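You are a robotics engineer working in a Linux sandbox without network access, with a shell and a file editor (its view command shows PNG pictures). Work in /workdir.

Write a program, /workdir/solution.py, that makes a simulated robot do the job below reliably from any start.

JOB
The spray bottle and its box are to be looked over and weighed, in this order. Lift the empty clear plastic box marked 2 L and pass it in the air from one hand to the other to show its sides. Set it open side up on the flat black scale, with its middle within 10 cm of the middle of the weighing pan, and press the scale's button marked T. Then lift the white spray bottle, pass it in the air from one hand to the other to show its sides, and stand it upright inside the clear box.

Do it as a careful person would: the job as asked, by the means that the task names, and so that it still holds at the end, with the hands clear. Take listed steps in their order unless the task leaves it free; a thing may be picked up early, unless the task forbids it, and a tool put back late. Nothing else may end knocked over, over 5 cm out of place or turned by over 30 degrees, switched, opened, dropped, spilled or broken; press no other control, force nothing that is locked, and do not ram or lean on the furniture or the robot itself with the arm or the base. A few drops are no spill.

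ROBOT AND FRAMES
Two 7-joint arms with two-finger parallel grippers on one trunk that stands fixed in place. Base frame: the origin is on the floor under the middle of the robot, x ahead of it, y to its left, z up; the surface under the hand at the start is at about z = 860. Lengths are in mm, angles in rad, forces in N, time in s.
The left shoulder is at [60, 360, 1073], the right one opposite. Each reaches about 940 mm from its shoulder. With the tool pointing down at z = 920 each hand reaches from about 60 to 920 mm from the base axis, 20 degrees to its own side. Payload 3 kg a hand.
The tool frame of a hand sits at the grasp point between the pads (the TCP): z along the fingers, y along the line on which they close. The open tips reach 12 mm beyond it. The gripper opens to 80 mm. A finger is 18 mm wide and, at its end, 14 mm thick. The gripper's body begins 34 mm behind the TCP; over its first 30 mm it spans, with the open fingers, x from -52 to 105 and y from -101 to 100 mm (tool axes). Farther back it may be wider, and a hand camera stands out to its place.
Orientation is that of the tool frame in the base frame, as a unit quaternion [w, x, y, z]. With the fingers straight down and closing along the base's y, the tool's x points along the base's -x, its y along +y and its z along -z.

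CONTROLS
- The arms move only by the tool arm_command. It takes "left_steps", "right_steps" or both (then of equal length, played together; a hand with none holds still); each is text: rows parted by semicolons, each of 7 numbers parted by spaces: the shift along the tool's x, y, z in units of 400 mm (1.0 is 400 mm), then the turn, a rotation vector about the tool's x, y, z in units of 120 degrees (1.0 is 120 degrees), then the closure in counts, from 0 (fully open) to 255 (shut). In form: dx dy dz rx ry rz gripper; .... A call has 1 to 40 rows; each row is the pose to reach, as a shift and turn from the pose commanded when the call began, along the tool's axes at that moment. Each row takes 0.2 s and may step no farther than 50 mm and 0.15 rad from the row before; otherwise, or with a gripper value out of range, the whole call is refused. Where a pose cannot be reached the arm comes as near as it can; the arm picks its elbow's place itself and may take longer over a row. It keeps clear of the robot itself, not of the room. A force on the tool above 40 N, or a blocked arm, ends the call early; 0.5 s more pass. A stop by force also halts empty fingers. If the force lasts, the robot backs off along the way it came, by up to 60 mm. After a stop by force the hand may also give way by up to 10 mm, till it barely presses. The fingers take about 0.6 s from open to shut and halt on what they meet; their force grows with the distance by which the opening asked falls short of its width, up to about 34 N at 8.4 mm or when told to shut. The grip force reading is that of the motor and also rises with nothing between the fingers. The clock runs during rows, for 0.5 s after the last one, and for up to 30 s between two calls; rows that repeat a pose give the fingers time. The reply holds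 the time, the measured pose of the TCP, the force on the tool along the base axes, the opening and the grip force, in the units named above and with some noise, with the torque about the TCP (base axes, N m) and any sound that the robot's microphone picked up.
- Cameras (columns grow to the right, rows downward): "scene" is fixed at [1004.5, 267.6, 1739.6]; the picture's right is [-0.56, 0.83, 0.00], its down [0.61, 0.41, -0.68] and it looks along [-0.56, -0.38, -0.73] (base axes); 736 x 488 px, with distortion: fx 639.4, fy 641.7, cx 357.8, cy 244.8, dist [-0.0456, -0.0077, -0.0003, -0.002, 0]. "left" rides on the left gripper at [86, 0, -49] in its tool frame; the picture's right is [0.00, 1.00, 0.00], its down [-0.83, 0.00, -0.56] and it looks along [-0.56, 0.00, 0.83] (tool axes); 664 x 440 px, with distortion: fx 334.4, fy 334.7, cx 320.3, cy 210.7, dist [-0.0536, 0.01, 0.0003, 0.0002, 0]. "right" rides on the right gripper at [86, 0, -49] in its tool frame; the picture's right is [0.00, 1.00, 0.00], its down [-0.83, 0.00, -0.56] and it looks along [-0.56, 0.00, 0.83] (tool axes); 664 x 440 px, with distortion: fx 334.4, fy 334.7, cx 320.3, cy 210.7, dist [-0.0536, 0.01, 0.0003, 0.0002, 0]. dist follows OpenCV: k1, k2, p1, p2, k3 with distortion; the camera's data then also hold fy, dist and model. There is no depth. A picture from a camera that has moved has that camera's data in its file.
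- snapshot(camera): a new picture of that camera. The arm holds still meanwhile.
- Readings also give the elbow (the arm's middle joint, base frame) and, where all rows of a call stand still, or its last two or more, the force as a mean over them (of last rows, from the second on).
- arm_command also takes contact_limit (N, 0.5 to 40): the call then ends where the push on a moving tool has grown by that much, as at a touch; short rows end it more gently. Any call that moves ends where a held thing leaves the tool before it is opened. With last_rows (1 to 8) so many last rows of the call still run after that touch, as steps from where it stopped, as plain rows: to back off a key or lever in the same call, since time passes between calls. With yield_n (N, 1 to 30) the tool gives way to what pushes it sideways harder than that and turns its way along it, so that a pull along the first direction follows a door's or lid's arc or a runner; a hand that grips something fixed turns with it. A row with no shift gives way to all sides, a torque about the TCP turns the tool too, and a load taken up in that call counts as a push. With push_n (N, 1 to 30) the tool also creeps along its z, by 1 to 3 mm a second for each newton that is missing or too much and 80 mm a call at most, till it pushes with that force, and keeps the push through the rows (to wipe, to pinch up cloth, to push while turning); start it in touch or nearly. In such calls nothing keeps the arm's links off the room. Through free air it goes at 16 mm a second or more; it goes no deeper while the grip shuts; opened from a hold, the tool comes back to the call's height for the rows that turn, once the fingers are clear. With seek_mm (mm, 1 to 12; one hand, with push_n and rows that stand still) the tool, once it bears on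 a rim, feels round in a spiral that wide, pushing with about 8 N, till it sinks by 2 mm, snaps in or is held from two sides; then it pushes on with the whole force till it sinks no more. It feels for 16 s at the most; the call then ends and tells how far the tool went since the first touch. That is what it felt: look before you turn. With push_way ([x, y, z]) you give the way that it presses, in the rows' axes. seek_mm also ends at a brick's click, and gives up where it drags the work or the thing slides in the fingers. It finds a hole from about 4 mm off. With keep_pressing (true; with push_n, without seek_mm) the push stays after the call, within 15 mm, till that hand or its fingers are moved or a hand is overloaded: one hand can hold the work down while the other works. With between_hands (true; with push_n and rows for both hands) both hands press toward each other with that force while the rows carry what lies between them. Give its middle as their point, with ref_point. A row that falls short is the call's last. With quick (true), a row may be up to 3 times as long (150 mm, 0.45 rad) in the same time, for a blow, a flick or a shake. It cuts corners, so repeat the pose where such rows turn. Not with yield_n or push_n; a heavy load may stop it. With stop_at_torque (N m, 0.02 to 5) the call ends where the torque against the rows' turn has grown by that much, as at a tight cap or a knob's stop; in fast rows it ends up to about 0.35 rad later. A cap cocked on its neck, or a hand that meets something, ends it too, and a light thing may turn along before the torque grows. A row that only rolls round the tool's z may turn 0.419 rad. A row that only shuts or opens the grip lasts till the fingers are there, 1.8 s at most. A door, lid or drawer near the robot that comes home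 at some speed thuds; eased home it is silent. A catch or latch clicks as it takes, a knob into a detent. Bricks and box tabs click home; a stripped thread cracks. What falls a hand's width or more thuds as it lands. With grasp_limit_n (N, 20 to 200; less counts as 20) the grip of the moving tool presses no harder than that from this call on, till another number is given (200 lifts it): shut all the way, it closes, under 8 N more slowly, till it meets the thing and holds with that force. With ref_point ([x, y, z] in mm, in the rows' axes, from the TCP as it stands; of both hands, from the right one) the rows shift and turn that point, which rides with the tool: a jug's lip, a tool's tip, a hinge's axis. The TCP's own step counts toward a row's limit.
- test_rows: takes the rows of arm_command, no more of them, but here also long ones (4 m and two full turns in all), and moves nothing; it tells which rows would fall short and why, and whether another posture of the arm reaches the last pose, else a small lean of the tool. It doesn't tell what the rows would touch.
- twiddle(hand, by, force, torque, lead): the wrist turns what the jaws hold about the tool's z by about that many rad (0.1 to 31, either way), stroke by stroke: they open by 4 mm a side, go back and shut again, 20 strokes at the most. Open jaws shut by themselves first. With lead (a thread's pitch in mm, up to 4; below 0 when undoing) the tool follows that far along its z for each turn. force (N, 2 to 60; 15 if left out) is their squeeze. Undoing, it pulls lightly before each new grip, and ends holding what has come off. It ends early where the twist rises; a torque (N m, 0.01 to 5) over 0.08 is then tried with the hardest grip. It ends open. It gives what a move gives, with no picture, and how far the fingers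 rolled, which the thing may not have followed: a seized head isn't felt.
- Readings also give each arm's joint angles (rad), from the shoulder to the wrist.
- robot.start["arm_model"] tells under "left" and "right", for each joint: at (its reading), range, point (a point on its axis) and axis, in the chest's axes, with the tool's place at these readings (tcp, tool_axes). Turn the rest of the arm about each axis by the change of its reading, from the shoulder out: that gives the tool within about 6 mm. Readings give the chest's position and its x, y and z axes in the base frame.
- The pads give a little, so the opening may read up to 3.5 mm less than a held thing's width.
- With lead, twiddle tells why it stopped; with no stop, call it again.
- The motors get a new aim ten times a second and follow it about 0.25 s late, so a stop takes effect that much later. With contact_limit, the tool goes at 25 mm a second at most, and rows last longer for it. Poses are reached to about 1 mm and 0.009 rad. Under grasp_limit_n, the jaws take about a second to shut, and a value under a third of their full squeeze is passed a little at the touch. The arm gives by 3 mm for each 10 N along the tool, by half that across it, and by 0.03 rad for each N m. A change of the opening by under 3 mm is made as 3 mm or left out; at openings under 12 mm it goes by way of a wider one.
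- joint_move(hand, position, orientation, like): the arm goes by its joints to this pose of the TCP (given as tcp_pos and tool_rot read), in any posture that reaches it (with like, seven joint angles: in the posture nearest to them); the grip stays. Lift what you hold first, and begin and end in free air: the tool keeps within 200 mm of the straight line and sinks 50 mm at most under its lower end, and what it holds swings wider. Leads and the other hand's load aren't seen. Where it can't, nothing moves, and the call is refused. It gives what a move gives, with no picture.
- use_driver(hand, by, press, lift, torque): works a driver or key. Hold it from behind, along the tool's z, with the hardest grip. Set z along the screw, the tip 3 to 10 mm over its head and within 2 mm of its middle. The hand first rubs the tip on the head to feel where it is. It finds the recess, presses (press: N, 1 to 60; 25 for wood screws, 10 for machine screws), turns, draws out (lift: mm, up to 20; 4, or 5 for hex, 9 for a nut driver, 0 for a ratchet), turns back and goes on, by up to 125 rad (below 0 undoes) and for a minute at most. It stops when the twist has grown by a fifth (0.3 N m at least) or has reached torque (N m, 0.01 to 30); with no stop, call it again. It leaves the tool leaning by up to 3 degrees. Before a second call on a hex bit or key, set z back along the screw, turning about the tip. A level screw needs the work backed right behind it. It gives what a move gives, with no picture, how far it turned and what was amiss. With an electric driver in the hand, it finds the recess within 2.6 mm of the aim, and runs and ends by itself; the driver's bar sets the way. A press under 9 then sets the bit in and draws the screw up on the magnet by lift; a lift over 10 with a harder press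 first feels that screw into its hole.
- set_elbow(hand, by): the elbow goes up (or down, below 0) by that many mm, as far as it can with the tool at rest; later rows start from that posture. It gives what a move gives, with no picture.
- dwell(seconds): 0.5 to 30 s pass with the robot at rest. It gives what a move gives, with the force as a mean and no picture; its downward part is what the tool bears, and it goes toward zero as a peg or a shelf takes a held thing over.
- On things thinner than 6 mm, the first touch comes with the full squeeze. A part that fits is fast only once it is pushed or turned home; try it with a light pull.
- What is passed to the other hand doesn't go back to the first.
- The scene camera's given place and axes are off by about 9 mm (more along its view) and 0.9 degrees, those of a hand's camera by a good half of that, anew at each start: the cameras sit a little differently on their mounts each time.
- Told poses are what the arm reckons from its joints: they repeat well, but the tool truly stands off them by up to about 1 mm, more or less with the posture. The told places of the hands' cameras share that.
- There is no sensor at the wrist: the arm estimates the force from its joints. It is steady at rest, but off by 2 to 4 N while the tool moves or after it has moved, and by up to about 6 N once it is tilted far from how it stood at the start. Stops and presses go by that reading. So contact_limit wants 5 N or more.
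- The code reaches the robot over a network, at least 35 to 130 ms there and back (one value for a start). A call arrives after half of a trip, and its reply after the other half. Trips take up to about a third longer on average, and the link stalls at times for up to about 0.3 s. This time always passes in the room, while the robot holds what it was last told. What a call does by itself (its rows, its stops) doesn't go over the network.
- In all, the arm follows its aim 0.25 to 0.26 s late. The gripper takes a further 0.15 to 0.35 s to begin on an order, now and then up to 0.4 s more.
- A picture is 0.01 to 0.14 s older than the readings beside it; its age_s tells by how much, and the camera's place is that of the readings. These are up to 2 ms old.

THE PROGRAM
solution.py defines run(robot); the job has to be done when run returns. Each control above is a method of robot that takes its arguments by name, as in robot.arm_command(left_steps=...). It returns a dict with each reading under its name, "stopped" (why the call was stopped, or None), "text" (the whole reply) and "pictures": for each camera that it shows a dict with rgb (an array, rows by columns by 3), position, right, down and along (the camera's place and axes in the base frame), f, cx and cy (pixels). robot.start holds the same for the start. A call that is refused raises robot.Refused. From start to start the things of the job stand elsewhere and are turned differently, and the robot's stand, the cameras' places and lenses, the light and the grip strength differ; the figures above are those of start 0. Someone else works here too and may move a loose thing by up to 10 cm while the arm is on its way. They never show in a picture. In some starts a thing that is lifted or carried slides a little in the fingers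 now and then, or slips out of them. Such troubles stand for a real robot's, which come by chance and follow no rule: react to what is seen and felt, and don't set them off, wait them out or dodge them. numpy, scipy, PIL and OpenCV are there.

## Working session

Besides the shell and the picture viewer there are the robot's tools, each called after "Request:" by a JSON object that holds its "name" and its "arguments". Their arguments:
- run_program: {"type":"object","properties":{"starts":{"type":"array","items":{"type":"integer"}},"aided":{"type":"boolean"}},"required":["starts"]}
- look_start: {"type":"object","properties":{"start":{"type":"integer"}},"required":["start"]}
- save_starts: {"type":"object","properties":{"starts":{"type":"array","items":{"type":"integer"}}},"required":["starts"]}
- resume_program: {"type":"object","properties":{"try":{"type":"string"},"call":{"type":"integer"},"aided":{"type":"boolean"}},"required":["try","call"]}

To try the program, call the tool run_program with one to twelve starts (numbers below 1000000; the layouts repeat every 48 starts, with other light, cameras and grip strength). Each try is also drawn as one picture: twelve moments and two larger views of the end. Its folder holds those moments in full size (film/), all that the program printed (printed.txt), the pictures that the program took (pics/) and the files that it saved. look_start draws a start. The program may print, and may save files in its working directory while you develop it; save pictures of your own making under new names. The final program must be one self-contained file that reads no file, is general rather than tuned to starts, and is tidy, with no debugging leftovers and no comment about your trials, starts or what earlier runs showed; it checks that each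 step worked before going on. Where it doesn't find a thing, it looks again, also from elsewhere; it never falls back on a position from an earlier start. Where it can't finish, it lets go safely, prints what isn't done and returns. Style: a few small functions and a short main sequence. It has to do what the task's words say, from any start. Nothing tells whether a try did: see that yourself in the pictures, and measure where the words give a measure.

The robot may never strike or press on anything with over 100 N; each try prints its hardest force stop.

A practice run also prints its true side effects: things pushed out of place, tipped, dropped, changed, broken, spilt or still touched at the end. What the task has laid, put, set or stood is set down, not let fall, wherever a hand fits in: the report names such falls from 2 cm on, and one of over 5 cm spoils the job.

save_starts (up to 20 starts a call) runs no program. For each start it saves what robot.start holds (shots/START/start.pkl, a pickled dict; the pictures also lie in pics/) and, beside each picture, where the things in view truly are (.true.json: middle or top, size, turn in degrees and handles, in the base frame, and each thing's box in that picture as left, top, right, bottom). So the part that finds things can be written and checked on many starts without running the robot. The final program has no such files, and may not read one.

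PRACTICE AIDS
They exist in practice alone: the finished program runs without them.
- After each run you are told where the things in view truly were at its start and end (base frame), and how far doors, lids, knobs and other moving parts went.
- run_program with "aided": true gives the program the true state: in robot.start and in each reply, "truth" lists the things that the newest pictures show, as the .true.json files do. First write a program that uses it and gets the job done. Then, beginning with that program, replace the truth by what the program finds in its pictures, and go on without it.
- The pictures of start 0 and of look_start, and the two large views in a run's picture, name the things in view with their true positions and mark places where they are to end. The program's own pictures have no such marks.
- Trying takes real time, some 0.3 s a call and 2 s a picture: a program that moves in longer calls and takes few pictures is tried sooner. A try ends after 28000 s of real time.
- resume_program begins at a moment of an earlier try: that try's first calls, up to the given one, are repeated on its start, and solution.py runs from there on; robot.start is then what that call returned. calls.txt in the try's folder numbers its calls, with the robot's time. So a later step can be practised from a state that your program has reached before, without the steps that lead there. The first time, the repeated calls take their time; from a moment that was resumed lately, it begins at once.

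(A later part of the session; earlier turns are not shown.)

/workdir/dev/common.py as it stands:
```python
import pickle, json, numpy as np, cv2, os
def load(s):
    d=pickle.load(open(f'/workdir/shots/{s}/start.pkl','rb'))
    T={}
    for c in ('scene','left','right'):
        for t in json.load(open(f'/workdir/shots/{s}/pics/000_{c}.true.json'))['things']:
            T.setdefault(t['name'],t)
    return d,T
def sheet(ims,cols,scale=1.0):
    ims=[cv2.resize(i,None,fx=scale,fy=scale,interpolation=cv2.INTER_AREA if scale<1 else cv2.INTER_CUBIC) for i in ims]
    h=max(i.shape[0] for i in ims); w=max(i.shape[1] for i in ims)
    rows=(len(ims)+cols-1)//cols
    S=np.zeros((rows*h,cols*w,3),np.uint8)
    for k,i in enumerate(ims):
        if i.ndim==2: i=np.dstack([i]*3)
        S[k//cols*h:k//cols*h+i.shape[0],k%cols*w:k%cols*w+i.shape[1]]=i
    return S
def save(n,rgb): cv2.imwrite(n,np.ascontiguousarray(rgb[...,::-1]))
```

```bash
cd /workdir; python3 -c "
import sys; sys.path.insert(0,'dev')
from common import *
S=[s for s in range(48) if s!=46]
for s in S:
    d,T=load(s)
    p=d['pictures']
    print(s,d['left_tcp_pos'],d['right_tcp_pos'],p['scene']['position'],p['scene']['along'],p['scene']['f'],p['scene']['rgb'].shape,p['left']['f'],p['left']['rgb'].shape,d['chest position'], np.round(p['left']['position']-d['left_tcp_pos']),p['left']['along'])
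for k in range(4):
    save(f'out/scene{k}.png',sheet([load(s)[0]['pictures']['scene']['rgb'] for s in S[k*12:k*12+12]],3,0.8))
"
```

```text
0 [516.8, 142.9, 1229.9] [462.0, -285.8, 1238.3] [1004.5  267.6 1739.6] [-0.5636 -0.3826 -0.7321] 639.4 (488, 736, 3) 334.4 (440, 664, 3) [0.1, 0.0, 1073.2] [-86.  -0.  48.] [ 5.623e-01 -5.000e-04 -8.269e-01]
1 [478.2, 231.8, 1192.6] [548.5, -205.8, 1211.2] [ 756.6  737.6 1518.6] [-0.2844 -0.7874 -0.547 ] 634.2 (488, 736, 3) 334.4 (440, 664, 3) [-0.1, -0.0, 1073.1] [-86.   1.  49.] [ 0.5625 -0.0009 -0.8268]
2 [612.8, 258.9, 1144.0] [506.9, -203.7, 1162.2] [ 988.9  549.  1660.4] [-0.4879 -0.5716 -0.6597] 640.0 (488, 736, 3) 334.4 (440, 664, 3) [0.0, -0.1, 1072.9] [-82.   0.  43.] [ 0.5631  0.0013 -0.8263]
3 [541.3, 234.6, 1153.1] [455.2, -248.3, 1140.0] [ 965.4  346.  1768.8] [-0.5804 -0.3649 -0.728 ] 625.2 (488, 736, 3) 334.4 (440, 664, 3) [0.0, 0.0, 1073.0] [-89.  -0.  47.] [ 5.631e-01  6.000e-04 -8.265e-01]
4 [503.2, 121.0, 1204.8] [400.4, -322.2, 1216.6] [ 967.6  707.4 1820.1] [-0.3463 -0.6926 -0.6328] 640.0 (488, 736, 3) 334.4 (440, 664, 3) [-0.1, 0.0, 1073.0] [-86.  -0.  49.] [ 0.5629  0.001  -0.8265]
5 [614.2, 148.6, 1207.8] [451.1, -321.0, 1147.8] [1025.1 -440.9 1615.6] [-0.5666  0.3946 -0.7234] 450.9 (488, 736, 3) 334.4 (440, 664, 3) [0.1, -0.1, 1073.0] [-86.   0.  49.] [ 5.639e-01 -2.000e-04 -8.258e-01]
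6 [564.0, 108.4, 1195.1] [490.0, -406.8, 1141.7] [ 220.5  531.8 1445.5] [ 0.2935 -0.8094 -0.5086] 606.5 (488, 736, 3) 334.4 (440, 664, 3) [0.1, 0.1, 1073.0] [-90.   0.  46.] [ 0.5615  0.0013 -0.8275]
7 [516.4, 180.3, 1228.8] [547.9, -248.4, 1156.9] [ 831.6  659.9 1506.7] [-0.4357 -0.6923 -0.5753] 631.0 (488, 736, 3) 334.4 (440, 664, 3) [-0.0, 0.0, 1072.8] [-86.  -1.  48.] [ 5.632e-01 -2.000e-04 -8.263e-01]
8 [534.1, 240.8, 1197.6] [546.3, -165.4, 1194.2] [ 995.4  407.6 1706.3] [-0.5192 -0.4558 -0.723 ] 640.0 (488, 736, 3) 334.4 (440, 664, 3) [-0.2, 0.0, 1073.0] [-86.  -0.  49.] [ 0.5628 -0.0014 -0.8266]
9 [545.8, 125.3, 1163.3] [574.1, -351.5, 1133.0] [1092.9   -2.4 1725.3] [-0.594  -0.0907 -0.7994] 473.5 (488, 736, 3) 334.4 (440, 664, 3) [0.0, -0.1, 1073.0] [-86.  -0.  49.] [ 5.612e-01  3.000e-04 -8.277e-01]
10 [545.4, 227.4, 1188.7] [478.6, -251.4, 1170.9] [ 912.5  697.9 1603.5] [-0.484  -0.6548 -0.5806] 628.0 (488, 736, 3) 334.4 (440, 664, 3) [-0.1, 0.1, 1072.9] [-86.   0.  49.] [ 0.5618 -0.0023 -0.8274]
11 [562.3, 145.8, 1191.0] [469.4, -262.9, 1223.6] [1118.9 -119.  1710.2] [-0.6007  0.0132 -0.7994] 474.5 (488, 736, 3) 334.4 (440, 664, 3) [-0.1, -0.1, 1073.1] [-86.   1.  49.] [ 5.626e-01 -3.000e-04 -8.267e-01]
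12 [587.7, 180.0, 1191.5] [460.3, -267.5, 1202.8] [1040.2 -781.7 1853.3] [-0.4125  0.6129 -0.6739] 640.0 (488, 736, 3) 334.4 (440, 664, 3) [-0.0, -0.0, 1073.0] [-86.   0.  49.] [ 5.611e-01  8.000e-04 -8.278e-01]
13 [527.9, 258.3, 1234.5] [601.2, -251.4, 1180.3] [ 932.2  505.4 1734.1] [-0.4831 -0.5118 -0.7104] 608.6 (488, 736, 3) 334.4 (440, 664, 3) [0.0, 0.1, 1073.0] [-86.   0.  49.] [ 5.631e-01 -5.000e-04 -8.264e-01]
14 [534.6, 161.3, 1176.8] [566.0, -231.8, 1186.5] [ 322.2 -742.9 1490.1] [ 0.1429  0.8495 -0.5079] 612.3 (488, 736, 3) 334.4 (440, 664, 3) [-0.2, 0.1, 1073.0] [-86.  -0.  48.] [ 0.5628 -0.0025 -0.8266]
15 [635.2, 265.3, 1182.6] [502.4, -216.0, 1154.2] [1197.  -115.7 1717.2] [-0.6296  0.0898 -0.7717] 485.9 (488, 736, 3) 334.4 (440, 664, 3) [0.1, 0.1, 1073.1] [-86.   0.  49.] [ 0.5662 -0.     -0.8243]
16 [541.8, 231.1, 1199.7] [609.4, -185.0, 1140.5] [ 953.7  479.2 1709.2] [-0.5165 -0.4843 -0.7062] 640.0 (488, 736, 3) 334.4 (440, 664, 3) [0.0, 0.0, 1073.0] [-86.  -0.  49.] [ 0.5634  0.     -0.8262]
17 [673.8, 158.8, 1130.3] [533.4, -292.1, 1158.4] [ 944.1 -683.9 1510. ] [-0.4855  0.6382 -0.5975] 495.9 (488, 736, 3) 334.4 (440, 664, 3) [-0.1, -0.1, 1073.0] [-86.  -0.  49.] [ 5.598e-01 -6.000e-04 -8.286e-01]
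18 [554.6, 215.7, 1134.9] [609.3, -292.7, 1234.3] [1338.3   20.2 1999.8] [-0.6182 -0.0461 -0.7846] 640.0 (488, 736, 3) 334.4 (440, 664, 3) [-0.2, 0.2, 1073.0] [-86.   0.  49.] [ 5.605e-01 -6.000e-04 -8.282e-01]
19 [630.3, 249.5, 1228.0] [555.1, -276.0, 1204.6] [ 382.8 -752.  1513.3] [ 0.0699  0.8386 -0.5403] 623.8 (488, 736, 3) 334.4 (440, 664, 3) [0.0, -0.1, 1073.3] [-86.   0.  49.] [ 5.629e-01 -2.000e-04 -8.265e-01]
20 [537.9, 183.5, 1178.3] [542.7, -307.4, 1152.6] [ 135.1  617.4 1485.8] [ 0.392  -0.7211 -0.5713] 578.3 (488, 736, 3) 334.4 (440, 664, 3) [0.0, 0.0, 1073.0] [-86.  -0.  48.] [ 0.5639  0.0016 -0.8259]
21 [644.4, 174.8, 1134.2] [486.4, -255.1, 1204.9] [ 384.5 -998.3 1774.8] [ 0.1224  0.7789 -0.6151] 640.0 (488, 736, 3) 334.4 (440, 664, 3) [-0.0, -0.0, 1072.9] [-86.   0.  49.] [ 5.626e-01  1.000e-04 -8.267e-01]
22 [599.8, 295.3, 1153.2] [618.6, -208.9, 1221.6] [1003.   421.2 1797.3] [-0.5453 -0.3559 -0.759 ] 640.0 (488, 736, 3) 334.4 (440, 664, 3) [0.0, -0.2, 1073.1] [-86.   0.  49.] [ 0.5636 -0.001  -0.826 ]
23 [333.5, 41.4, 1137.2] [529.9, -380.6, 1188.4] [ 967.6  258.7 1714.5] [-0.5454 -0.3851 -0.7444] 640.0 (488, 736, 3) 334.4 (440, 664, 3) [0.2, 0.0, 1073.0] [-86.  -0.  49.] [ 0.5625 -0.0015 -0.8268]
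24 [541.3, 251.0, 1215.2] [553.9, -235.7, 1160.5] [ 979.4  522.  1629.3] [-0.5578 -0.5558 -0.6164] 640.0 (488, 736, 3) 334.4 (440, 664, 3) [-0.1, 0.0, 1072.8] [-86.  -1.  48.] [ 0.5625  0.0015 -0.8269]
25 [562.2, 248.4, 1220.2] [494.9, -152.6, 1203.9] [ 808.7  867.3 1527.1] [-0.2695 -0.7942 -0.5447] 631.7 (488, 736, 3) 334.4 (440, 664, 3) [0.1, 0.1, 1073.1] [-86.  -0.  48.] [ 5.632e-01 -5.000e-04 -8.263e-01]
26 [504.3, 320.6, 1164.5] [681.2, -113.8, 1135.5] [ 978.4  623.9 1723.2] [-0.541  -0.4997 -0.6765] 640.0 (488, 736, 3) 334.4 (440, 664, 3) [0.1, -0.1, 1073.0] [-86.  -0.  49.] [ 0.5597 -0.0012 -0.8287]
27 [530.1, 142.1, 1142.4] [490.5, -324.6, 1235.4] [1095.1  537.6 1548.4] [-0.629  -0.5812 -0.5163] 640.0 (488, 736, 3) 334.4 (440, 664, 3) [0.0, 0.0, 1073.0] [-86.  -0.  49.] [ 5.614e-01 -7.000e-04 -8.276e-01]
28 [552.1, 270.7, 1153.1] [543.4, -285.8, 1134.0] [1024.9  489.8 1702.9] [-0.5108 -0.5089 -0.6929] 568.6 (488, 736, 3) 334.4 (440, 664, 3) [-0.0, -0.0, 1072.8] [-86.  -0.  49.] [ 5.621e-01  3.000e-04 -8.271e-01]
29 [532.0, 153.3, 1226.3] [542.2, -315.1, 1225.3] [ 777.8  492.8 1662.5] [-0.2718 -0.648  -0.7115] 596.2 (488, 736, 3) 334.4 (440, 664, 3) [-0.1, 0.1, 1072.9] [-87.  -0.  49.] [ 0.564  -0.0012 -0.8258]
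30 [546.6, 188.1, 1200.5] [538.7, -370.7, 1216.4] [1001.9  568.4 1994.4] [-0.4269 -0.5099 -0.7469] 640.0 (488, 736, 3) 334.4 (440, 664, 3) [-0.1, -0.1, 1073.0] [-86.  -0.  49.] [ 5.630e-01  3.000e-04 -8.264e-01]
31 [531.8, 147.0, 1190.0] [550.6, -240.3, 1170.4] [1105.3  274.5 1628.3] [-0.6626 -0.3348 -0.67  ] 578.1 (488, 736, 3) 334.4 (440, 664, 3) [0.1, -0.1, 1073.0] [-85.  -0.  49.] [ 0.5633 -0.0015 -0.8263]
32 [621.3, 257.4, 1207.5] [527.4, -233.6, 1157.1] [ 908.5  670.8 1704.8] [-0.4269 -0.6009 -0.6757] 568.0 (488, 736, 3) 334.4 (440, 664, 3) [-0.2, -0.1, 1073.2] [-86.   0.  48.] [ 5.627e-01 -6.000e-04 -8.266e-01]
33 [528.2, 202.6, 1189.6] [472.9, -203.3, 1181.3] [ 900.9  512.4 1798.9] [-0.4868 -0.4729 -0.7344] 640.0 (488, 736, 3) 334.4 (440, 664, 3) [-0.1, 0.0, 1073.1] [-85.   0.  49.] [ 0.5611  0.0015 -0.8277]
34 [502.6, 159.6, 1214.6] [484.8, -259.9, 1155.7] [1020.8  563.2 2037.6] [-0.4311 -0.498  -0.7525] 640.0 (488, 736, 3) 334.4 (440, 664, 3) [-0.1, -0.0, 1072.9] [-86.   0.  49.] [ 5.626e-01 -6.000e-04 -8.267e-01]
35 [519.5, 293.8, 1218.0] [513.5, -196.7, 1156.5] [1161.7  602.8 1595.4] [-0.6069 -0.5399 -0.5833] 640.0 (488, 736, 3) 334.4 (440, 664, 3) [0.1, 0.0, 1072.9] [-86.   0.  48.] [ 0.5612  0.002  -0.8277]
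36 [627.9, 225.0, 1198.9] [529.9, -351.7, 1187.0] [ 877.  -653.9 1612.6] [-0.3312  0.641  -0.6924] 477.1 (488, 736, 3) 334.4 (440, 664, 3) [-0.1, -0.1, 1072.9] [-86.  -0.  48.] [ 5.613e-01 -2.000e-04 -8.276e-01]
37 [332.9, 46.0, 1167.4] [531.1, -347.0, 1232.3] [ 577.7  660.7 1489.2] [-0.116  -0.8376 -0.5338] 611.5 (488, 736, 3) 334.4 (440, 664, 3) [-0.1, 0.3, 1072.9] [-86.  -0.  49.] [ 5.626e-01  1.000e-04 -8.268e-01]
38 [608.6, 245.0, 1219.7] [520.5, -275.3, 1190.6] [ 993.  -564.9 1532.4] [-0.5274  0.6129 -0.5885] 596.2 (488, 736, 3) 334.4 (440, 664, 3) [-0.0, 0.1, 1073.1] [-86.  -0.  48.] [ 5.603e-01  4.000e-04 -8.283e-01]
39 [660.0, 206.6, 1184.0] [470.0, -313.3, 1167.3] [1161.3  250.3 1584.8] [-0.6665 -0.3739 -0.645 ] 626.8 (488, 736, 3) 334.4 (440, 664, 3) [-0.0, -0.0, 1072.9] [-86.  -0.  48.] [ 5.618e-01 -4.000e-04 -8.273e-01]
40 [577.8, 316.7, 1211.1] [655.8, -230.1, 1144.9] [1079.1   41.3 1693.3] [-0.643   0.0021 -0.7659] 497.3 (488, 736, 3) 334.4 (440, 664, 3) [0.0, -0.0, 1073.0] [-86.  -0.  49.] [ 5.608e-01 -4.000e-04 -8.279e-01]
41 [533.3, 106.5, 1189.7] [474.6, -270.0, 1148.4] [1071.1  414.8 1497.9] [-0.6401 -0.5623 -0.5235] 640.0 (488, 736, 3) 334.4 (440, 664, 3) [0.2, 0.0, 1073.0] [-86.  -0.  49.] [ 5.630e-01 -4.000e-04 -8.265e-01]
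42 [582.4, 239.9, 1200.3] [537.7, -195.4, 1156.0] [ 983.1  771.2 1545.5] [-0.4272 -0.7134 -0.5555] 640.0 (488, 736, 3) 334.4 (440, 664, 3) [0.2, 0.1, 1072.9] [-86.  -1.  49.] [ 5.621e-01  5.000e-04 -8.270e-01]
43 [520.1, 143.0, 1130.8] [502.2, -299.5, 1231.8] [1059.1 -183.6 1721.4] [-0.5852  0.1448 -0.7978] 479.3 (488, 736, 3) 334.4 (440, 664, 3) [0.0, -0.0, 1073.1] [-85.  -0.  49.] [ 5.625e-01  6.000e-04 -8.268e-01]
44 [626.9, 254.7, 1208.4] [612.1, -269.3, 1186.7] [1064.4  154.9 1718.6] [-0.5991 -0.2097 -0.7727] 577.2 (488, 736, 3) 334.4 (440, 664, 3) [0.1, -0.0, 1073.0] [-86.   0.  49.] [ 0.5628  0.0013 -0.8266]
45 [584.2, 165.9, 1223.7] [556.1, -287.7, 1217.5] [ 980.  -102.2 1717.3] [-0.5662  0.0478 -0.8229] 460.5 (488, 736, 3) 334.4 (440, 664, 3) [-0.2, 0.0, 1073.0] [-86.   0.  49.] [ 0.5622 -0.0009 -0.827 ]
47 [489.9, 272.5, 1201.3] [572.0, -223.9, 1238.8] [1020.3 -140.7 1758.8] [-0.5478  0.1821 -0.8166] 450.4 (488, 736, 3) 334.4 (440, 664, 3) [0.0, -0.1, 1073.0] [-85.  -0.  48.] [ 5.627e-01  6.000e-04 -8.266e-01]
```

View /workdir/out/scene0.png

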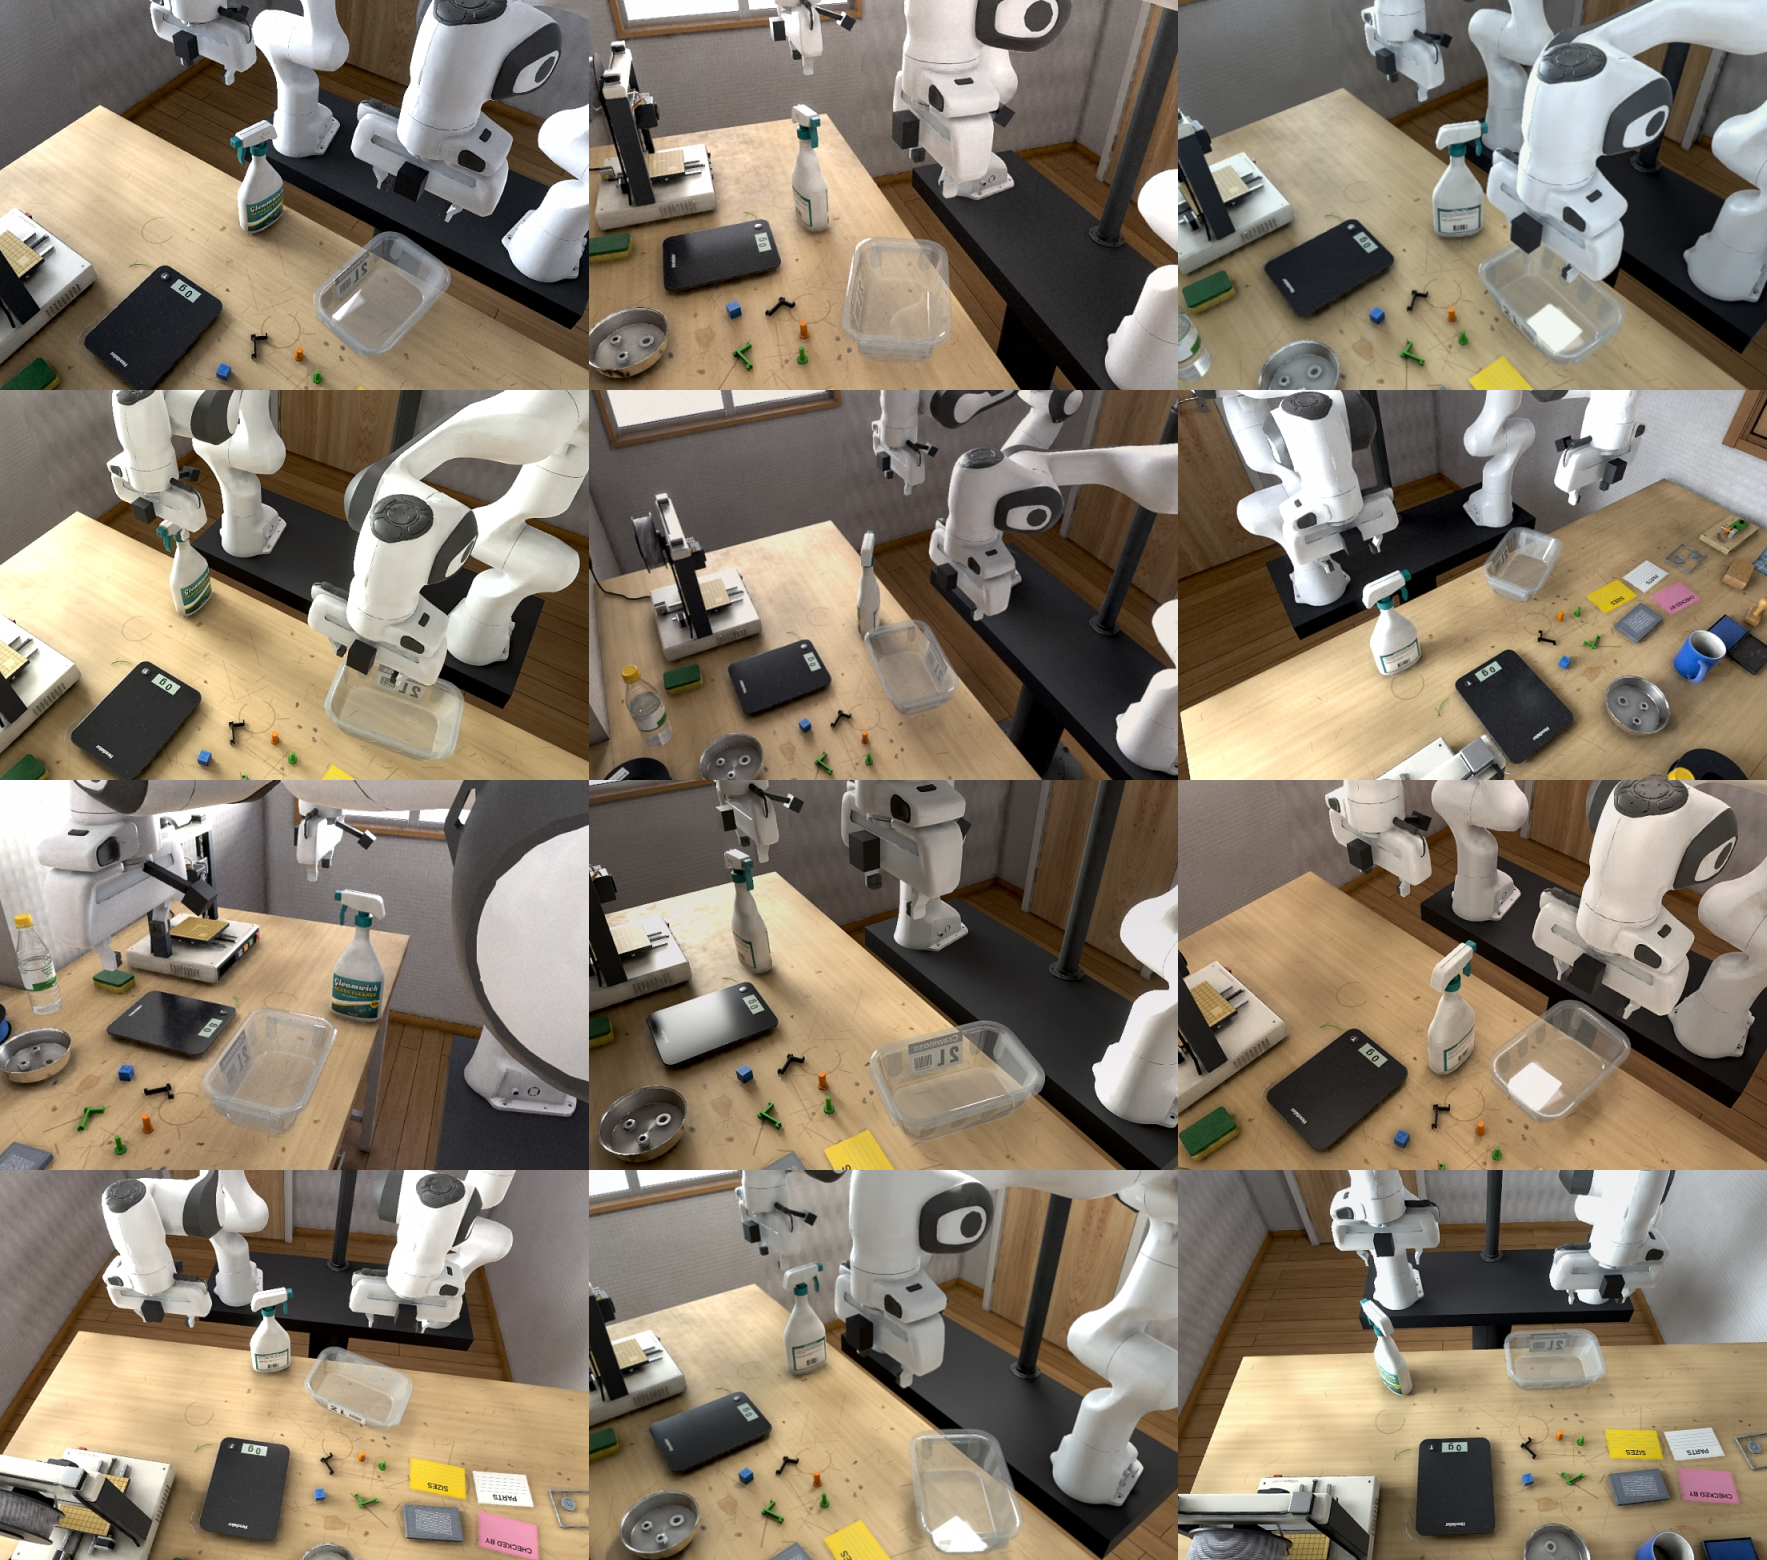

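```bash
cd /workdir; python3 -c "
import sys; sys.path.insert(0,'dev')
from common import *
S=[s for s in range(48) if s!=46]
save('out/hand0.png',sheet([load(s)[0]['pictures'][c]['rgb'] for s in (1,2,3,4,6,23) for c in ('right','left')],4,0.72))
"
```

```text
(no output)
```

View /workdir/out/hand0.png

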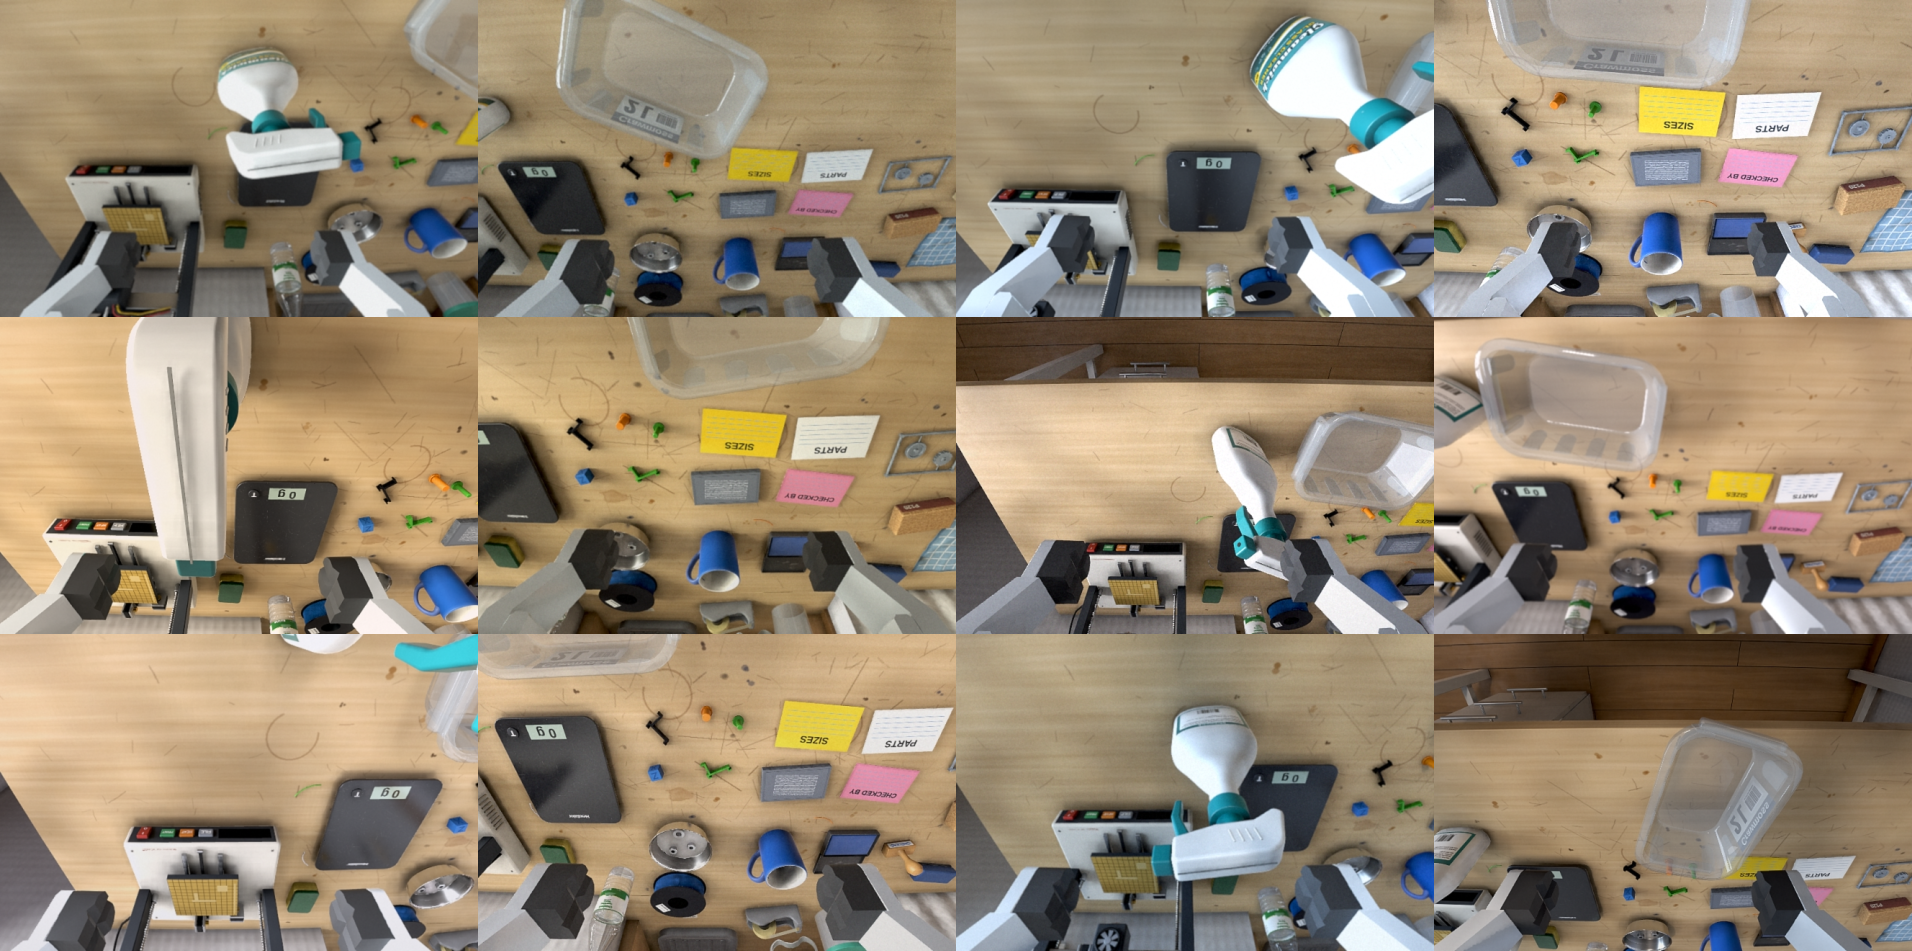

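```bash
cd /workdir; cat > dev/kin.py <<'E'
import numpy as np
from scipy.spatial.transform import Rotation as Rot
def rv(v): return Rot.from_rotvec(v).as_matrix()
def Rz(a): return rv([0,0,np.radians(a)])
def Ry(a): return rv([0,np.radians(a),0])
def Rx(a): return rv([np.radians(a),0,0])
DOWN=np.diag([-1.,1,-1])
class Kin:
    def __init__(s,start,hand):
        m=start['arm_model'][hand]; s.at=np.array(m['at']); s.rng=np.array(m['range'])
        c=np.array(start['chest position'])
        s.pt=np.array(m['point'])+c; s.ax=np.array(m['axis']); s.ax/=np.linalg.norm(s.ax,axis=1)[:,None]
        s.tcp=np.array(m['tcp'])+c; s.R=Rot.from_matrix(np.array(m['tool_axes']).T).as_matrix()
    def fk(s,q):
        R=np.eye(3);t=np.zeros(3);P=[];A=[]
        for i in range(7):
            P.append(R@s.pt[i]+t);A.append(R@s.ax[i])
            r=rv(s.ax[i]*(q[i]-s.at[i])); t=t+R@(s.pt[i]-r@s.pt[i]); R=R@r
        return R@s.tcp+t,R@s.R,np.array(P),np.array(A)
    def ik(s,p,R,q,n=80,margin=0.03):
        q=np.array(q,float); mid=s.rng.mean(1); half=(s.rng[:,1]-s.rng[:,0])/2
        for k in range(n):
            pp,RR,P,A=s.fk(q)
            e=np.r_[(p-pp)/300,Rot.from_matrix(R@RR.T).as_rotvec()]
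            if np.linalg.norm(e)<1e-3 and k>3: break
            J=np.vstack([np.cross(A,pp-P).T/300,A.T])
            Ji=J.T@np.linalg.inv(J@J.T+1e-3*np.eye(6))
            u=(q-mid)/half
            dq=Ji@e+(np.eye(7)-Ji@J)@(-0.2*u**3)*(k<n-20)
            dq*=min(1,0.2/np.abs(dq).max())
            q=np.clip(q+dq,s.rng[:,0]+margin,s.rng[:,1]-margin)
        pp,RR,P,A=s.fk(q)
        return q,np.linalg.norm(p-pp),np.linalg.norm(Rot.from_matrix(R@RR.T).as_rotvec())
    def follow(s,q,p,R,n=8):
        p0,R0,_,_=s.fk(q); w=Rot.from_matrix(R0.T@R).as_rotvec(); worst=0
        for k in range(1,n+1):
            q,e,a=s.ik(p0+(p-p0)*k/n,R0@rv(w*k/n),q,n=40); worst=max(worst,e+300*a)
        return q,worst
    def margin(s,q): return np.minimum(q-s.rng[:,0],s.rng[:,1]-q)
E
cat > dev/t1.py <<'E'
import sys; sys.path.insert(0,'/workdir/dev')
from common import *; from kin import *
np.set_printoptions(precision=2,suppress=True,linewidth=160)
d,T=load(0); L=Kin(d,'left'); Rr=Kin(d,'right')
d2,_=load(7); print(L.fk(d2['left_joint angles'])[0],d2['left_tcp_pos'], Rr.fk(d2['right_joint angles'])[0],d2['right_tcp_pos'])
# left reach with pitched tool
for p in ([815,-145,1020],[815,-145,1120],[833,-170,1020],[833,-200,1020]):
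  for az in (-25,-35,-45):
    for pitch in (15,25,35,45):
        R=Rz(az)@Ry(-(90-pitch))@DOWN
        q,w=L.follow(L.at,np.array(p,float),R)
        print(p,az,pitch,round(w,1),q,L.margin(q).min().round(2))
E
python3 dev/t1.py
```

```text
[ 516.58  180.71 1229.79] [516.4, 180.3, 1228.8] [ 547.88 -248.15 1157.63] [547.9, -248.4, 1156.9]
[815, -145, 1020] -25 15 0.3 [ 0.94  1.25 -0.9   1.   -0.46 -0.27  1.28] 0.3
[815, -145, 1020] -25 25 0.1 [ 0.71  1.05 -0.33  1.03 -0.63 -0.05  0.93] 0.53
[815, -145, 1020] -25 35 0.0 [ 0.58  1.   -0.04  1.02 -0.5   0.19  0.59] 0.72
[815, -145, 1020] -25 45 0.0 [ 0.55  1.03  0.08  0.9  -0.37  0.45  0.39] 0.7
[815, -145, 1020] -35 15 0.1 [ 0.63  1.15 -0.21  0.99 -0.37 -0.33  0.52] 0.24
[815, -145, 1020] -35 25 0.1 [ 0.51  1.05  0.06  1.06 -0.4  -0.11  0.32] 0.47
[815, -145, 1020] -35 35 0.0 [ 0.47  1.01  0.17  1.05 -0.3   0.13  0.16] 0.71
[815, -145, 1020] -35 45 0.0 [ 0.48  1.03  0.19  0.92 -0.23  0.42  0.07] 0.7
[815, -145, 1020] -45 15 0.1 [ 0.23  1.23  0.65  1.03 -0.41 -0.24 -0.27] 0.34
[815, -145, 1020] -45 25 0.1 [ 0.29  1.1   0.52  1.09 -0.17 -0.06 -0.35] 0.51
[815, -145, 1020] -45 35 0.0 [ 0.37  1.04  0.38  1.04 -0.08  0.17 -0.31] 0.69
[815, -145, 1020] -45 45 0.0 [ 0.43  1.05  0.29  0.9  -0.07  0.45 -0.26] 0.68
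[815, -145, 1120] -25 15 0.2 [ 0.78  0.99 -0.53  0.98 -0.8  -0.11  1.22] 0.46
[815, -145, 1120] -25 25 0.1 [ 0.61  0.9  -0.1   1.03 -0.63  0.11  0.74] 0.68
[815, -145, 1120] -25 35 0.0 [ 0.55  0.9   0.06  0.96 -0.45  0.35  0.47] 0.83
[815, -145, 1120] -25 45 0.2 [ 0.55  0.99  0.12  0.72 -0.33  0.67  0.31] 0.62
[815, -145, 1120] -35 15 0.1 [ 0.54  0.97 -0.02  1.04 -0.44 -0.19  0.43] 0.38
[815, -145, 1120] -35 25 0.0 [ 0.47  0.91  0.16  1.07 -0.34  0.04  0.21] 0.62
[815, -145, 1120] -35 35 0.0 [ 0.47  0.9   0.2   0.99 -0.25  0.31  0.1 ] 0.83
[815, -145, 1120] -35 45 0.1 [ 0.5   0.98  0.2   0.75 -0.2   0.63  0.04] 0.65
[815, -145, 1120] -45 15 0.1 [ 0.23  1.04  0.64  1.09 -0.17 -0.13 -0.4 ] 0.44
[815, -145, 1120] -45 25 0.0 [ 0.32  0.94  0.46  1.07 -0.03  0.08 -0.38] 0.65
[815, -145, 1120] -45 35 0.0 [ 0.4   0.92  0.34  0.97 -0.02  0.34 -0.3 ] 0.81
[815, -145, 1120] -45 45 0.2 [ 0.46  1.01  0.27  0.71 -0.06  0.67 -0.24] 0.61
[833, -170, 1020] -25 15 0.2 [ 0.7   1.37 -0.54  0.56 -0.52 -0.03  1.06] 0.36
[833, -170, 1020] -25 25 0.2 [ 0.62  1.24 -0.14  0.67 -0.54  0.13  0.72] 0.48
[833, -170, 1020] -25 35 0.1 [ 0.62  1.26 -0.06  0.57 -0.29  0.38  0.41] 0.46
[833, -170, 1020] -25 45 15.6 [ 0.68  1.18 -0.17  0.64 -0.02  0.55  0.25] 0.54
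[833, -170, 1020] -35 15 0.3 [ 0.58  1.42  0.06  0.5  -0.08 -0.08  0.02] 0.31
[833, -170, 1020] -35 25 0.2 [ 0.51  1.26  0.17  0.69 -0.36  0.07  0.2 ] 0.47
[833, -170, 1020] -35 35 0.3 [ 0.52  1.25  0.19  0.62 -0.26  0.33  0.09] 0.48
[833, -170, 1020] -35 45 11.1 [ 0.59  1.23  0.03  0.55 -0.03  0.58 -0.01] 0.44
[833, -170, 1020] -45 15 0.3 [ 0.36  1.44  0.8   0.62 -0.39 -0.04 -0.44] 0.29
[833, -170, 1020] -45 25 0.3 [ 0.4   1.28  0.51  0.72 -0.18  0.1  -0.36] 0.44
[833, -170, 1020] -45 35 0.1 [ 0.49  1.27  0.3   0.57 -0.02  0.38 -0.33] 0.45
[833, -170, 1020] -45 45 15.3 [ 0.51  1.19  0.2   0.63 -0.    0.56 -0.27] 0.52
[833, -200, 1020] -25 15 18.8 [ 0.71  1.53 -0.72  0.3  -0.    0.11  0.76] 0.2
[833, -200, 1020] -25 25 15.7 [ 0.7   1.47 -0.42  0.31 -0.01  0.29  0.48] 0.2
[833, -200, 1020] -25 35 21.0 [ 0.74  1.24 -0.29  0.64 -0.01  0.34  0.35] 0.49
[833, -200, 1020] -25 45 33.0 [ 0.7   1.21 -0.17  0.59 -0.03  0.57  0.29] 0.48
[833, -200, 1020] -35 15 19.9 [ 0.63  1.49 -0.07  0.35 -0.01 -0.01  0.09] 0.24
[833, -200, 1020] -35 25 13.4 [ 0.63  1.44 -0.03  0.35 -0.02  0.22  0.05] 0.24
[833, -200, 1020] -35 35 16.7 [ 0.63  1.38 -0.01  0.37 -0.02  0.43  0.03] 0.26
[833, -200, 1020] -35 45 29.5 [ 0.63  1.26 -0.01  0.5  -0.01  0.59  0.03] 0.4
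[833, -200, 1020] -45 15 18.1 [ 0.53  1.49  0.63  0.38 -0.    0.04 -0.66] 0.23
[833, -200, 1020] -45 25 14.3 [ 0.55  1.44  0.37  0.36 -0.01  0.25 -0.4 ] 0.26
[833, -200, 1020] -45 35 18.9 [ 0.57  1.39  0.24  0.35 -0.    0.47 -0.29] 0.24
[833, -200, 1020] -45 45 31.2 [ 0.57  1.26  0.17  0.5  -0.    0.6  -0.23] 0.4
```

Request:
{"name": "look_start", "arguments": {"start": 29}}

```text
t: 0.0
left_tcp_pos: [532.0, 153.3, 1226.3]
left_tool_rot: [0.001, 0.0, 1.0, 0.0]
left_contact_force: [0.0, 0.0, 0.0]
left_wrist_torque: [0.0, 0.0, 0.0]
left_opening: 80.1
left_grip_force: 0.0
left_joint angles: [0.297, -0.147, 0.106, 1.836, 0.016, 1.449, 0.4]
left_elbow: [91.1, 341.1, 1397.9]
right_tcp_pos: [542.2, -315.1, 1225.3]
right_tool_rot: [0.0, 0.0, 1.0, 0.001]
right_contact_force: [0.0, 0.0, 0.0]
right_wrist_torque: [0.0, 0.0, 0.0]
right_opening: 80.1
right_grip_force: 0.0
right_joint angles: [0.007, -0.243, 0.075, 1.941, 0.019, 1.443, 0.077]
right_elbow: [64.0, -354.1, 1399.9]
chest position: [-0.1, 0.1, 1072.9]
chest axes: [[1.0, 0.0, 0.0], [0.0, 1.0, 0.0], [0.0, 0.0, 1.0]]
pictures: runs/004_start29/pics/000_scene.png, runs/004_start29/pics/000_right.png, runs/004_start29/pics/000_left.png
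```

View /workdir/runs/004_start29/pics/000_scene.png

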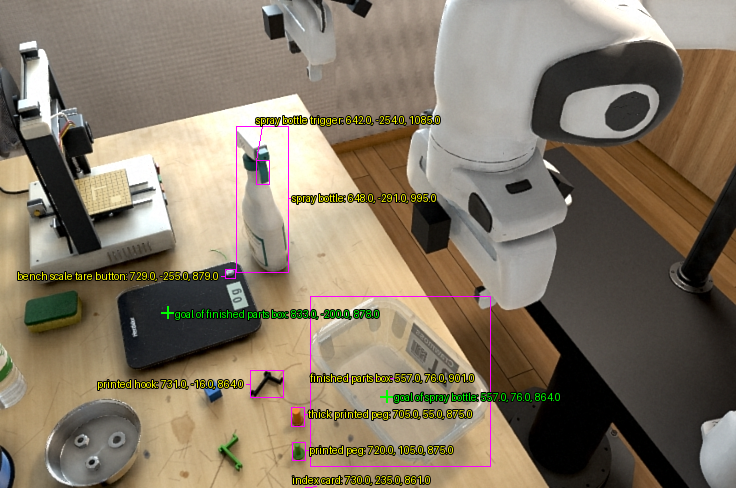

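```bash
cd /workdir; cat > dev/lib0.py <<'E'
import numpy as np, pickle
from scipy.spatial.transform import Rotation as Rot
def rv(v): return Rot.from_rotvec(v).as_matrix()
def Rz(a): return rv([0,0,np.radians(a)])
def Ry(a): return rv([0,np.radians(a),0])
def Rx(a): return rv([np.radians(a),0,0])
DOWN=np.diag([-1.,1,-1])
def tool(az,lean=0,spin=0): return Rz(az)@Ry(-lean)@DOWN@Rz(spin)
class Bot:
    def __init__(s,robot):
        s.r=robot; s.s=robot.start; s.grip={'left':0,'right':0}; s.log=[]
    def pose(s,h):
        w,x,y,z=s.s[h+'_tool_rot']; return np.array(s.s[h+'_tcp_pos'],float),Rot.from_quat([x,y,z,w]).as_matrix()
    def go(s,step=40,turn=0.13,hold=1,opt={},**goals):
        st={h:s.pose(h) for h in goals}
        d={h:(st[h][1].T@(np.array(goals[h][0],float)-st[h][0]),Rot.from_matrix(st[h][1].T@goals[h][1]).as_rotvec()) for h in goals}
        n=int(max(1,*[np.ceil(max(np.linalg.norm(a)/step,np.linalg.norm(b)/turn)) for a,b in d.values()]))
        fr=list(np.arange(1,n+1)/n)+[1]*hold
        rows={h+'_steps':';'.join(' '.join('%.5f'%v for v in np.r_[d[h][0]*f/400,d[h][1]*f/np.radians(120)])+' %d'%s.grip[h] for f in fr) for h in goals}
        s.s=s.r.arm_command(**rows,**opt)
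        for h in goals:
            p,R=s.pose(h); e=np.linalg.norm(p-goals[h][0]); a=np.linalg.norm(Rot.from_matrix(R.T@goals[h][1]).as_rotvec())
            print(h,'t',s.s['t'],p,'err %.1f %.3f'%(e,a),'F',s.s[h+'_contact_force'],'M',s.s[h+'_wrist_torque'],'op',s.s[h+'_opening'],s.s[h+'_grip_force'],'q',s.s[h+'_joint angles'],s.s['stopped'] or '')
        return s.s
    def jaw(s,h,g,n=4,**opt):
        s.grip[h]=g
        s.s=s.r.arm_command(**{h+'_steps':';'.join(['0 0 0 0 0 0 %d'%g]*n)},**opt)
        print('jaw',h,g,s.s[h+'_opening'],s.s[h+'_grip_force'],'F',s.s[h+'_contact_force'],'M',s.s[h+'_wrist_torque'],s.s['stopped'] or '')
    def snap(s,c,tag=''):
        s.s=s.r.snapshot(camera=c); s.log.append((tag,c,s.s)); return s.s['pictures'][c]
    def dump(s): pickle.dump(s.log,open('log.pkl','wb'))
def look(target,az,el,dist):
    R=tool(az,90-el-34.2); al=R@np.array([-0.562,0,0.827])
    return np.array(target,float)-al*dist-R@np.array([86,0,-49.]),R
E
cat dev/lib0.py > solution.py; cat >> solution.py <<'E'
def run(robot):
    b=Bot(robot)
    print(robot.start.get('truth'))
    B=np.array([437,-200,0.])
    r=b.go(left=([500,250,1300],DOWN),right=([450,-450,1300],DOWN)); print(r['text'],r['pictures'].keys())
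    b.go(left=look(B+[0,0,1020],-104,8,300)); b.snap('left','side')
    b.go(left=look(B+[0,0,1080],-104,0,190)); b.snap('left','sidehead')
    b.go(left=look(B+[0,0,1000],-104,30,260)); b.snap('left','side2')
    b.go(left=([450,250,1300],DOWN))
    b.go(right=look(B+[0,0,1130],-14,85,150)); b.snap('right','top')
    b.go(right=look(B+[0,0,1050],-14,45,250)); b.snap('right','back')
    b.go(right=([450,-450,1300],DOWN))
    b.go(left=look([484,124,900],-10,80,330)); b.snap('left','boxtop')
    b.go(left=look([484,124,900],-100,25,300)); b.snap('left','boxside')
    b.go(left=([450,250,1300],DOWN))
    b.go(right=look([760,-200,880],0,60,300)); b.snap('right','scale')
    b.go(right=([450,-450,1300],DOWN)); b.snap('right','far')
    b.go(right=([500,-150,1300],DOWN))
    b.go(left=look([500,-150,1370],-90,0,400)); b.snap('left','hand')
    b.go(right=([500,-150,1300],tool(90))); b.snap('left','hand90')
    b.dump()
E
cat > dev/t2.py <<'E'
import sys; sys.path.insert(0,'/workdir/dev')
from common import *; from kin import *; from lib0 import look,tool
np.set_printoptions(precision=2,suppress=True,linewidth=160)
d,T=load(0); L=Kin(d,'left'); Rr=Kin(d,'right')
B=np.array([437,-200,0.])
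for K,seq in ((L,[([500,250,1300],DOWN),look(B+[0,0,1020],-104,8,300),look(B+[0,0,1080],-104,0,190),look(B+[0,0,1000],-104,30,260),([450,250,1300],DOWN),look([484,124,900],-10,80,330),look([484,124,900],-100,25,300),([450,250,1300],DOWN),look([500,-150,1370],-90,0,400)]),
 (Rr,[([450,-450,1300],DOWN),look(B+[0,0,1130],-14,85,150),look(B+[0,0,1050],-14,45,250),([450,-450,1300],DOWN),look([760,-200,880],0,60,300)])):
    q=K.at
    for p,R in seq:
        q,w=K.follow(q,np.array(p,float),R); print(np.array(p),round(w,1),q,K.margin(q).min().round(2),'wrist',K.fk(q)[2][4])
E
python3 dev/t2.py
```

```text
[ 500  250 1300] 0.0 [ 0.21 -0.29  0.03  1.8   0.01  1.64  0.24] 1.24 wrist [ 414.5   270.69 1506.94]
[ 486.1    -3.05 1092.55] 0.0 [ 0.71 -0.05 -0.2   2.2   0.99  1.   -1.88] 0.83 wrist [ 437.45  148.76 1251.16]
[ 461.46 -101.89 1123.59] 0.0 [ 0.74  0.02 -0.07  2.1   1.19  0.94 -1.85] 0.94 wrist [ 417.52   71.3  1260.14]
[ 467.58  -77.37 1123.3 ] 0.0 [ 0.72  0.01  0.01  2.    0.49  0.97 -1.33] 1.04 wrist [ 410.86   48.73 1300.65]
[ 450  250 1300] 0.0 [ 0.25 -0.44  0.02  1.93  0.01  1.65  0.27] 1.11 wrist [ 365.19  273.36 1506.94]
[ 485.05  123.81 1145.  ] 0.0 [0.32 0.04 0.14 1.79 0.11 1.72 0.28] 1.25 wrist [ 496.82  146.32 1368.43]
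[ 514.02  294.27 1028.72] 0.0 [ 0.27 -0.15 -0.3   2.37  0.55  1.09 -2.07] 0.66 wrist [ 450.01  376.51 1228.01]
[ 450  250 1300] 0.0 [-0.07 -0.46  0.25  1.93  0.11  1.66  0.17] 1.11 wrist [ 363.24  264.53 1506.94]
[ 500.    161.09 1413.6 ] 0.0 [ 0.4  -0.33 -0.25  1.79  0.88  1.5  -1.4 ] 1.24 wrist [ 413.23  340.46 1517.83]
[ 450 -450 1300] 0.0 [-0.04 -0.46 -0.13  1.94 -0.06  1.65 -0.17] 1.1 wrist [ 363.21 -435.32 1506.96]
[ 473.97 -209.22 1194.68] 0.0 [ 0.06 -0.09  0.16  1.82  0.24  1.86  0.48] 1.22 wrist [ 495.97 -256.53 1413.44]
[ 356.37 -179.9  1194.74] 0.0 [ 0.06 -0.84  0.4   2.47  0.19  1.32  0.57] 0.57 wrist [ 236.65 -198.95 1384.17]
[ 450 -450 1300] 0.0 [-0.1  -0.45 -0.09  1.94 -0.04  1.65 -0.18] 1.1 wrist [ 363.48 -433.81 1506.96]
[ 692.2  -200.   1084.61] 0.0 [ 0.11  0.36  0.17  1.53 -0.04  1.32  0.27] 1.36 wrist [ 622.85 -223.79 1297.23]
```

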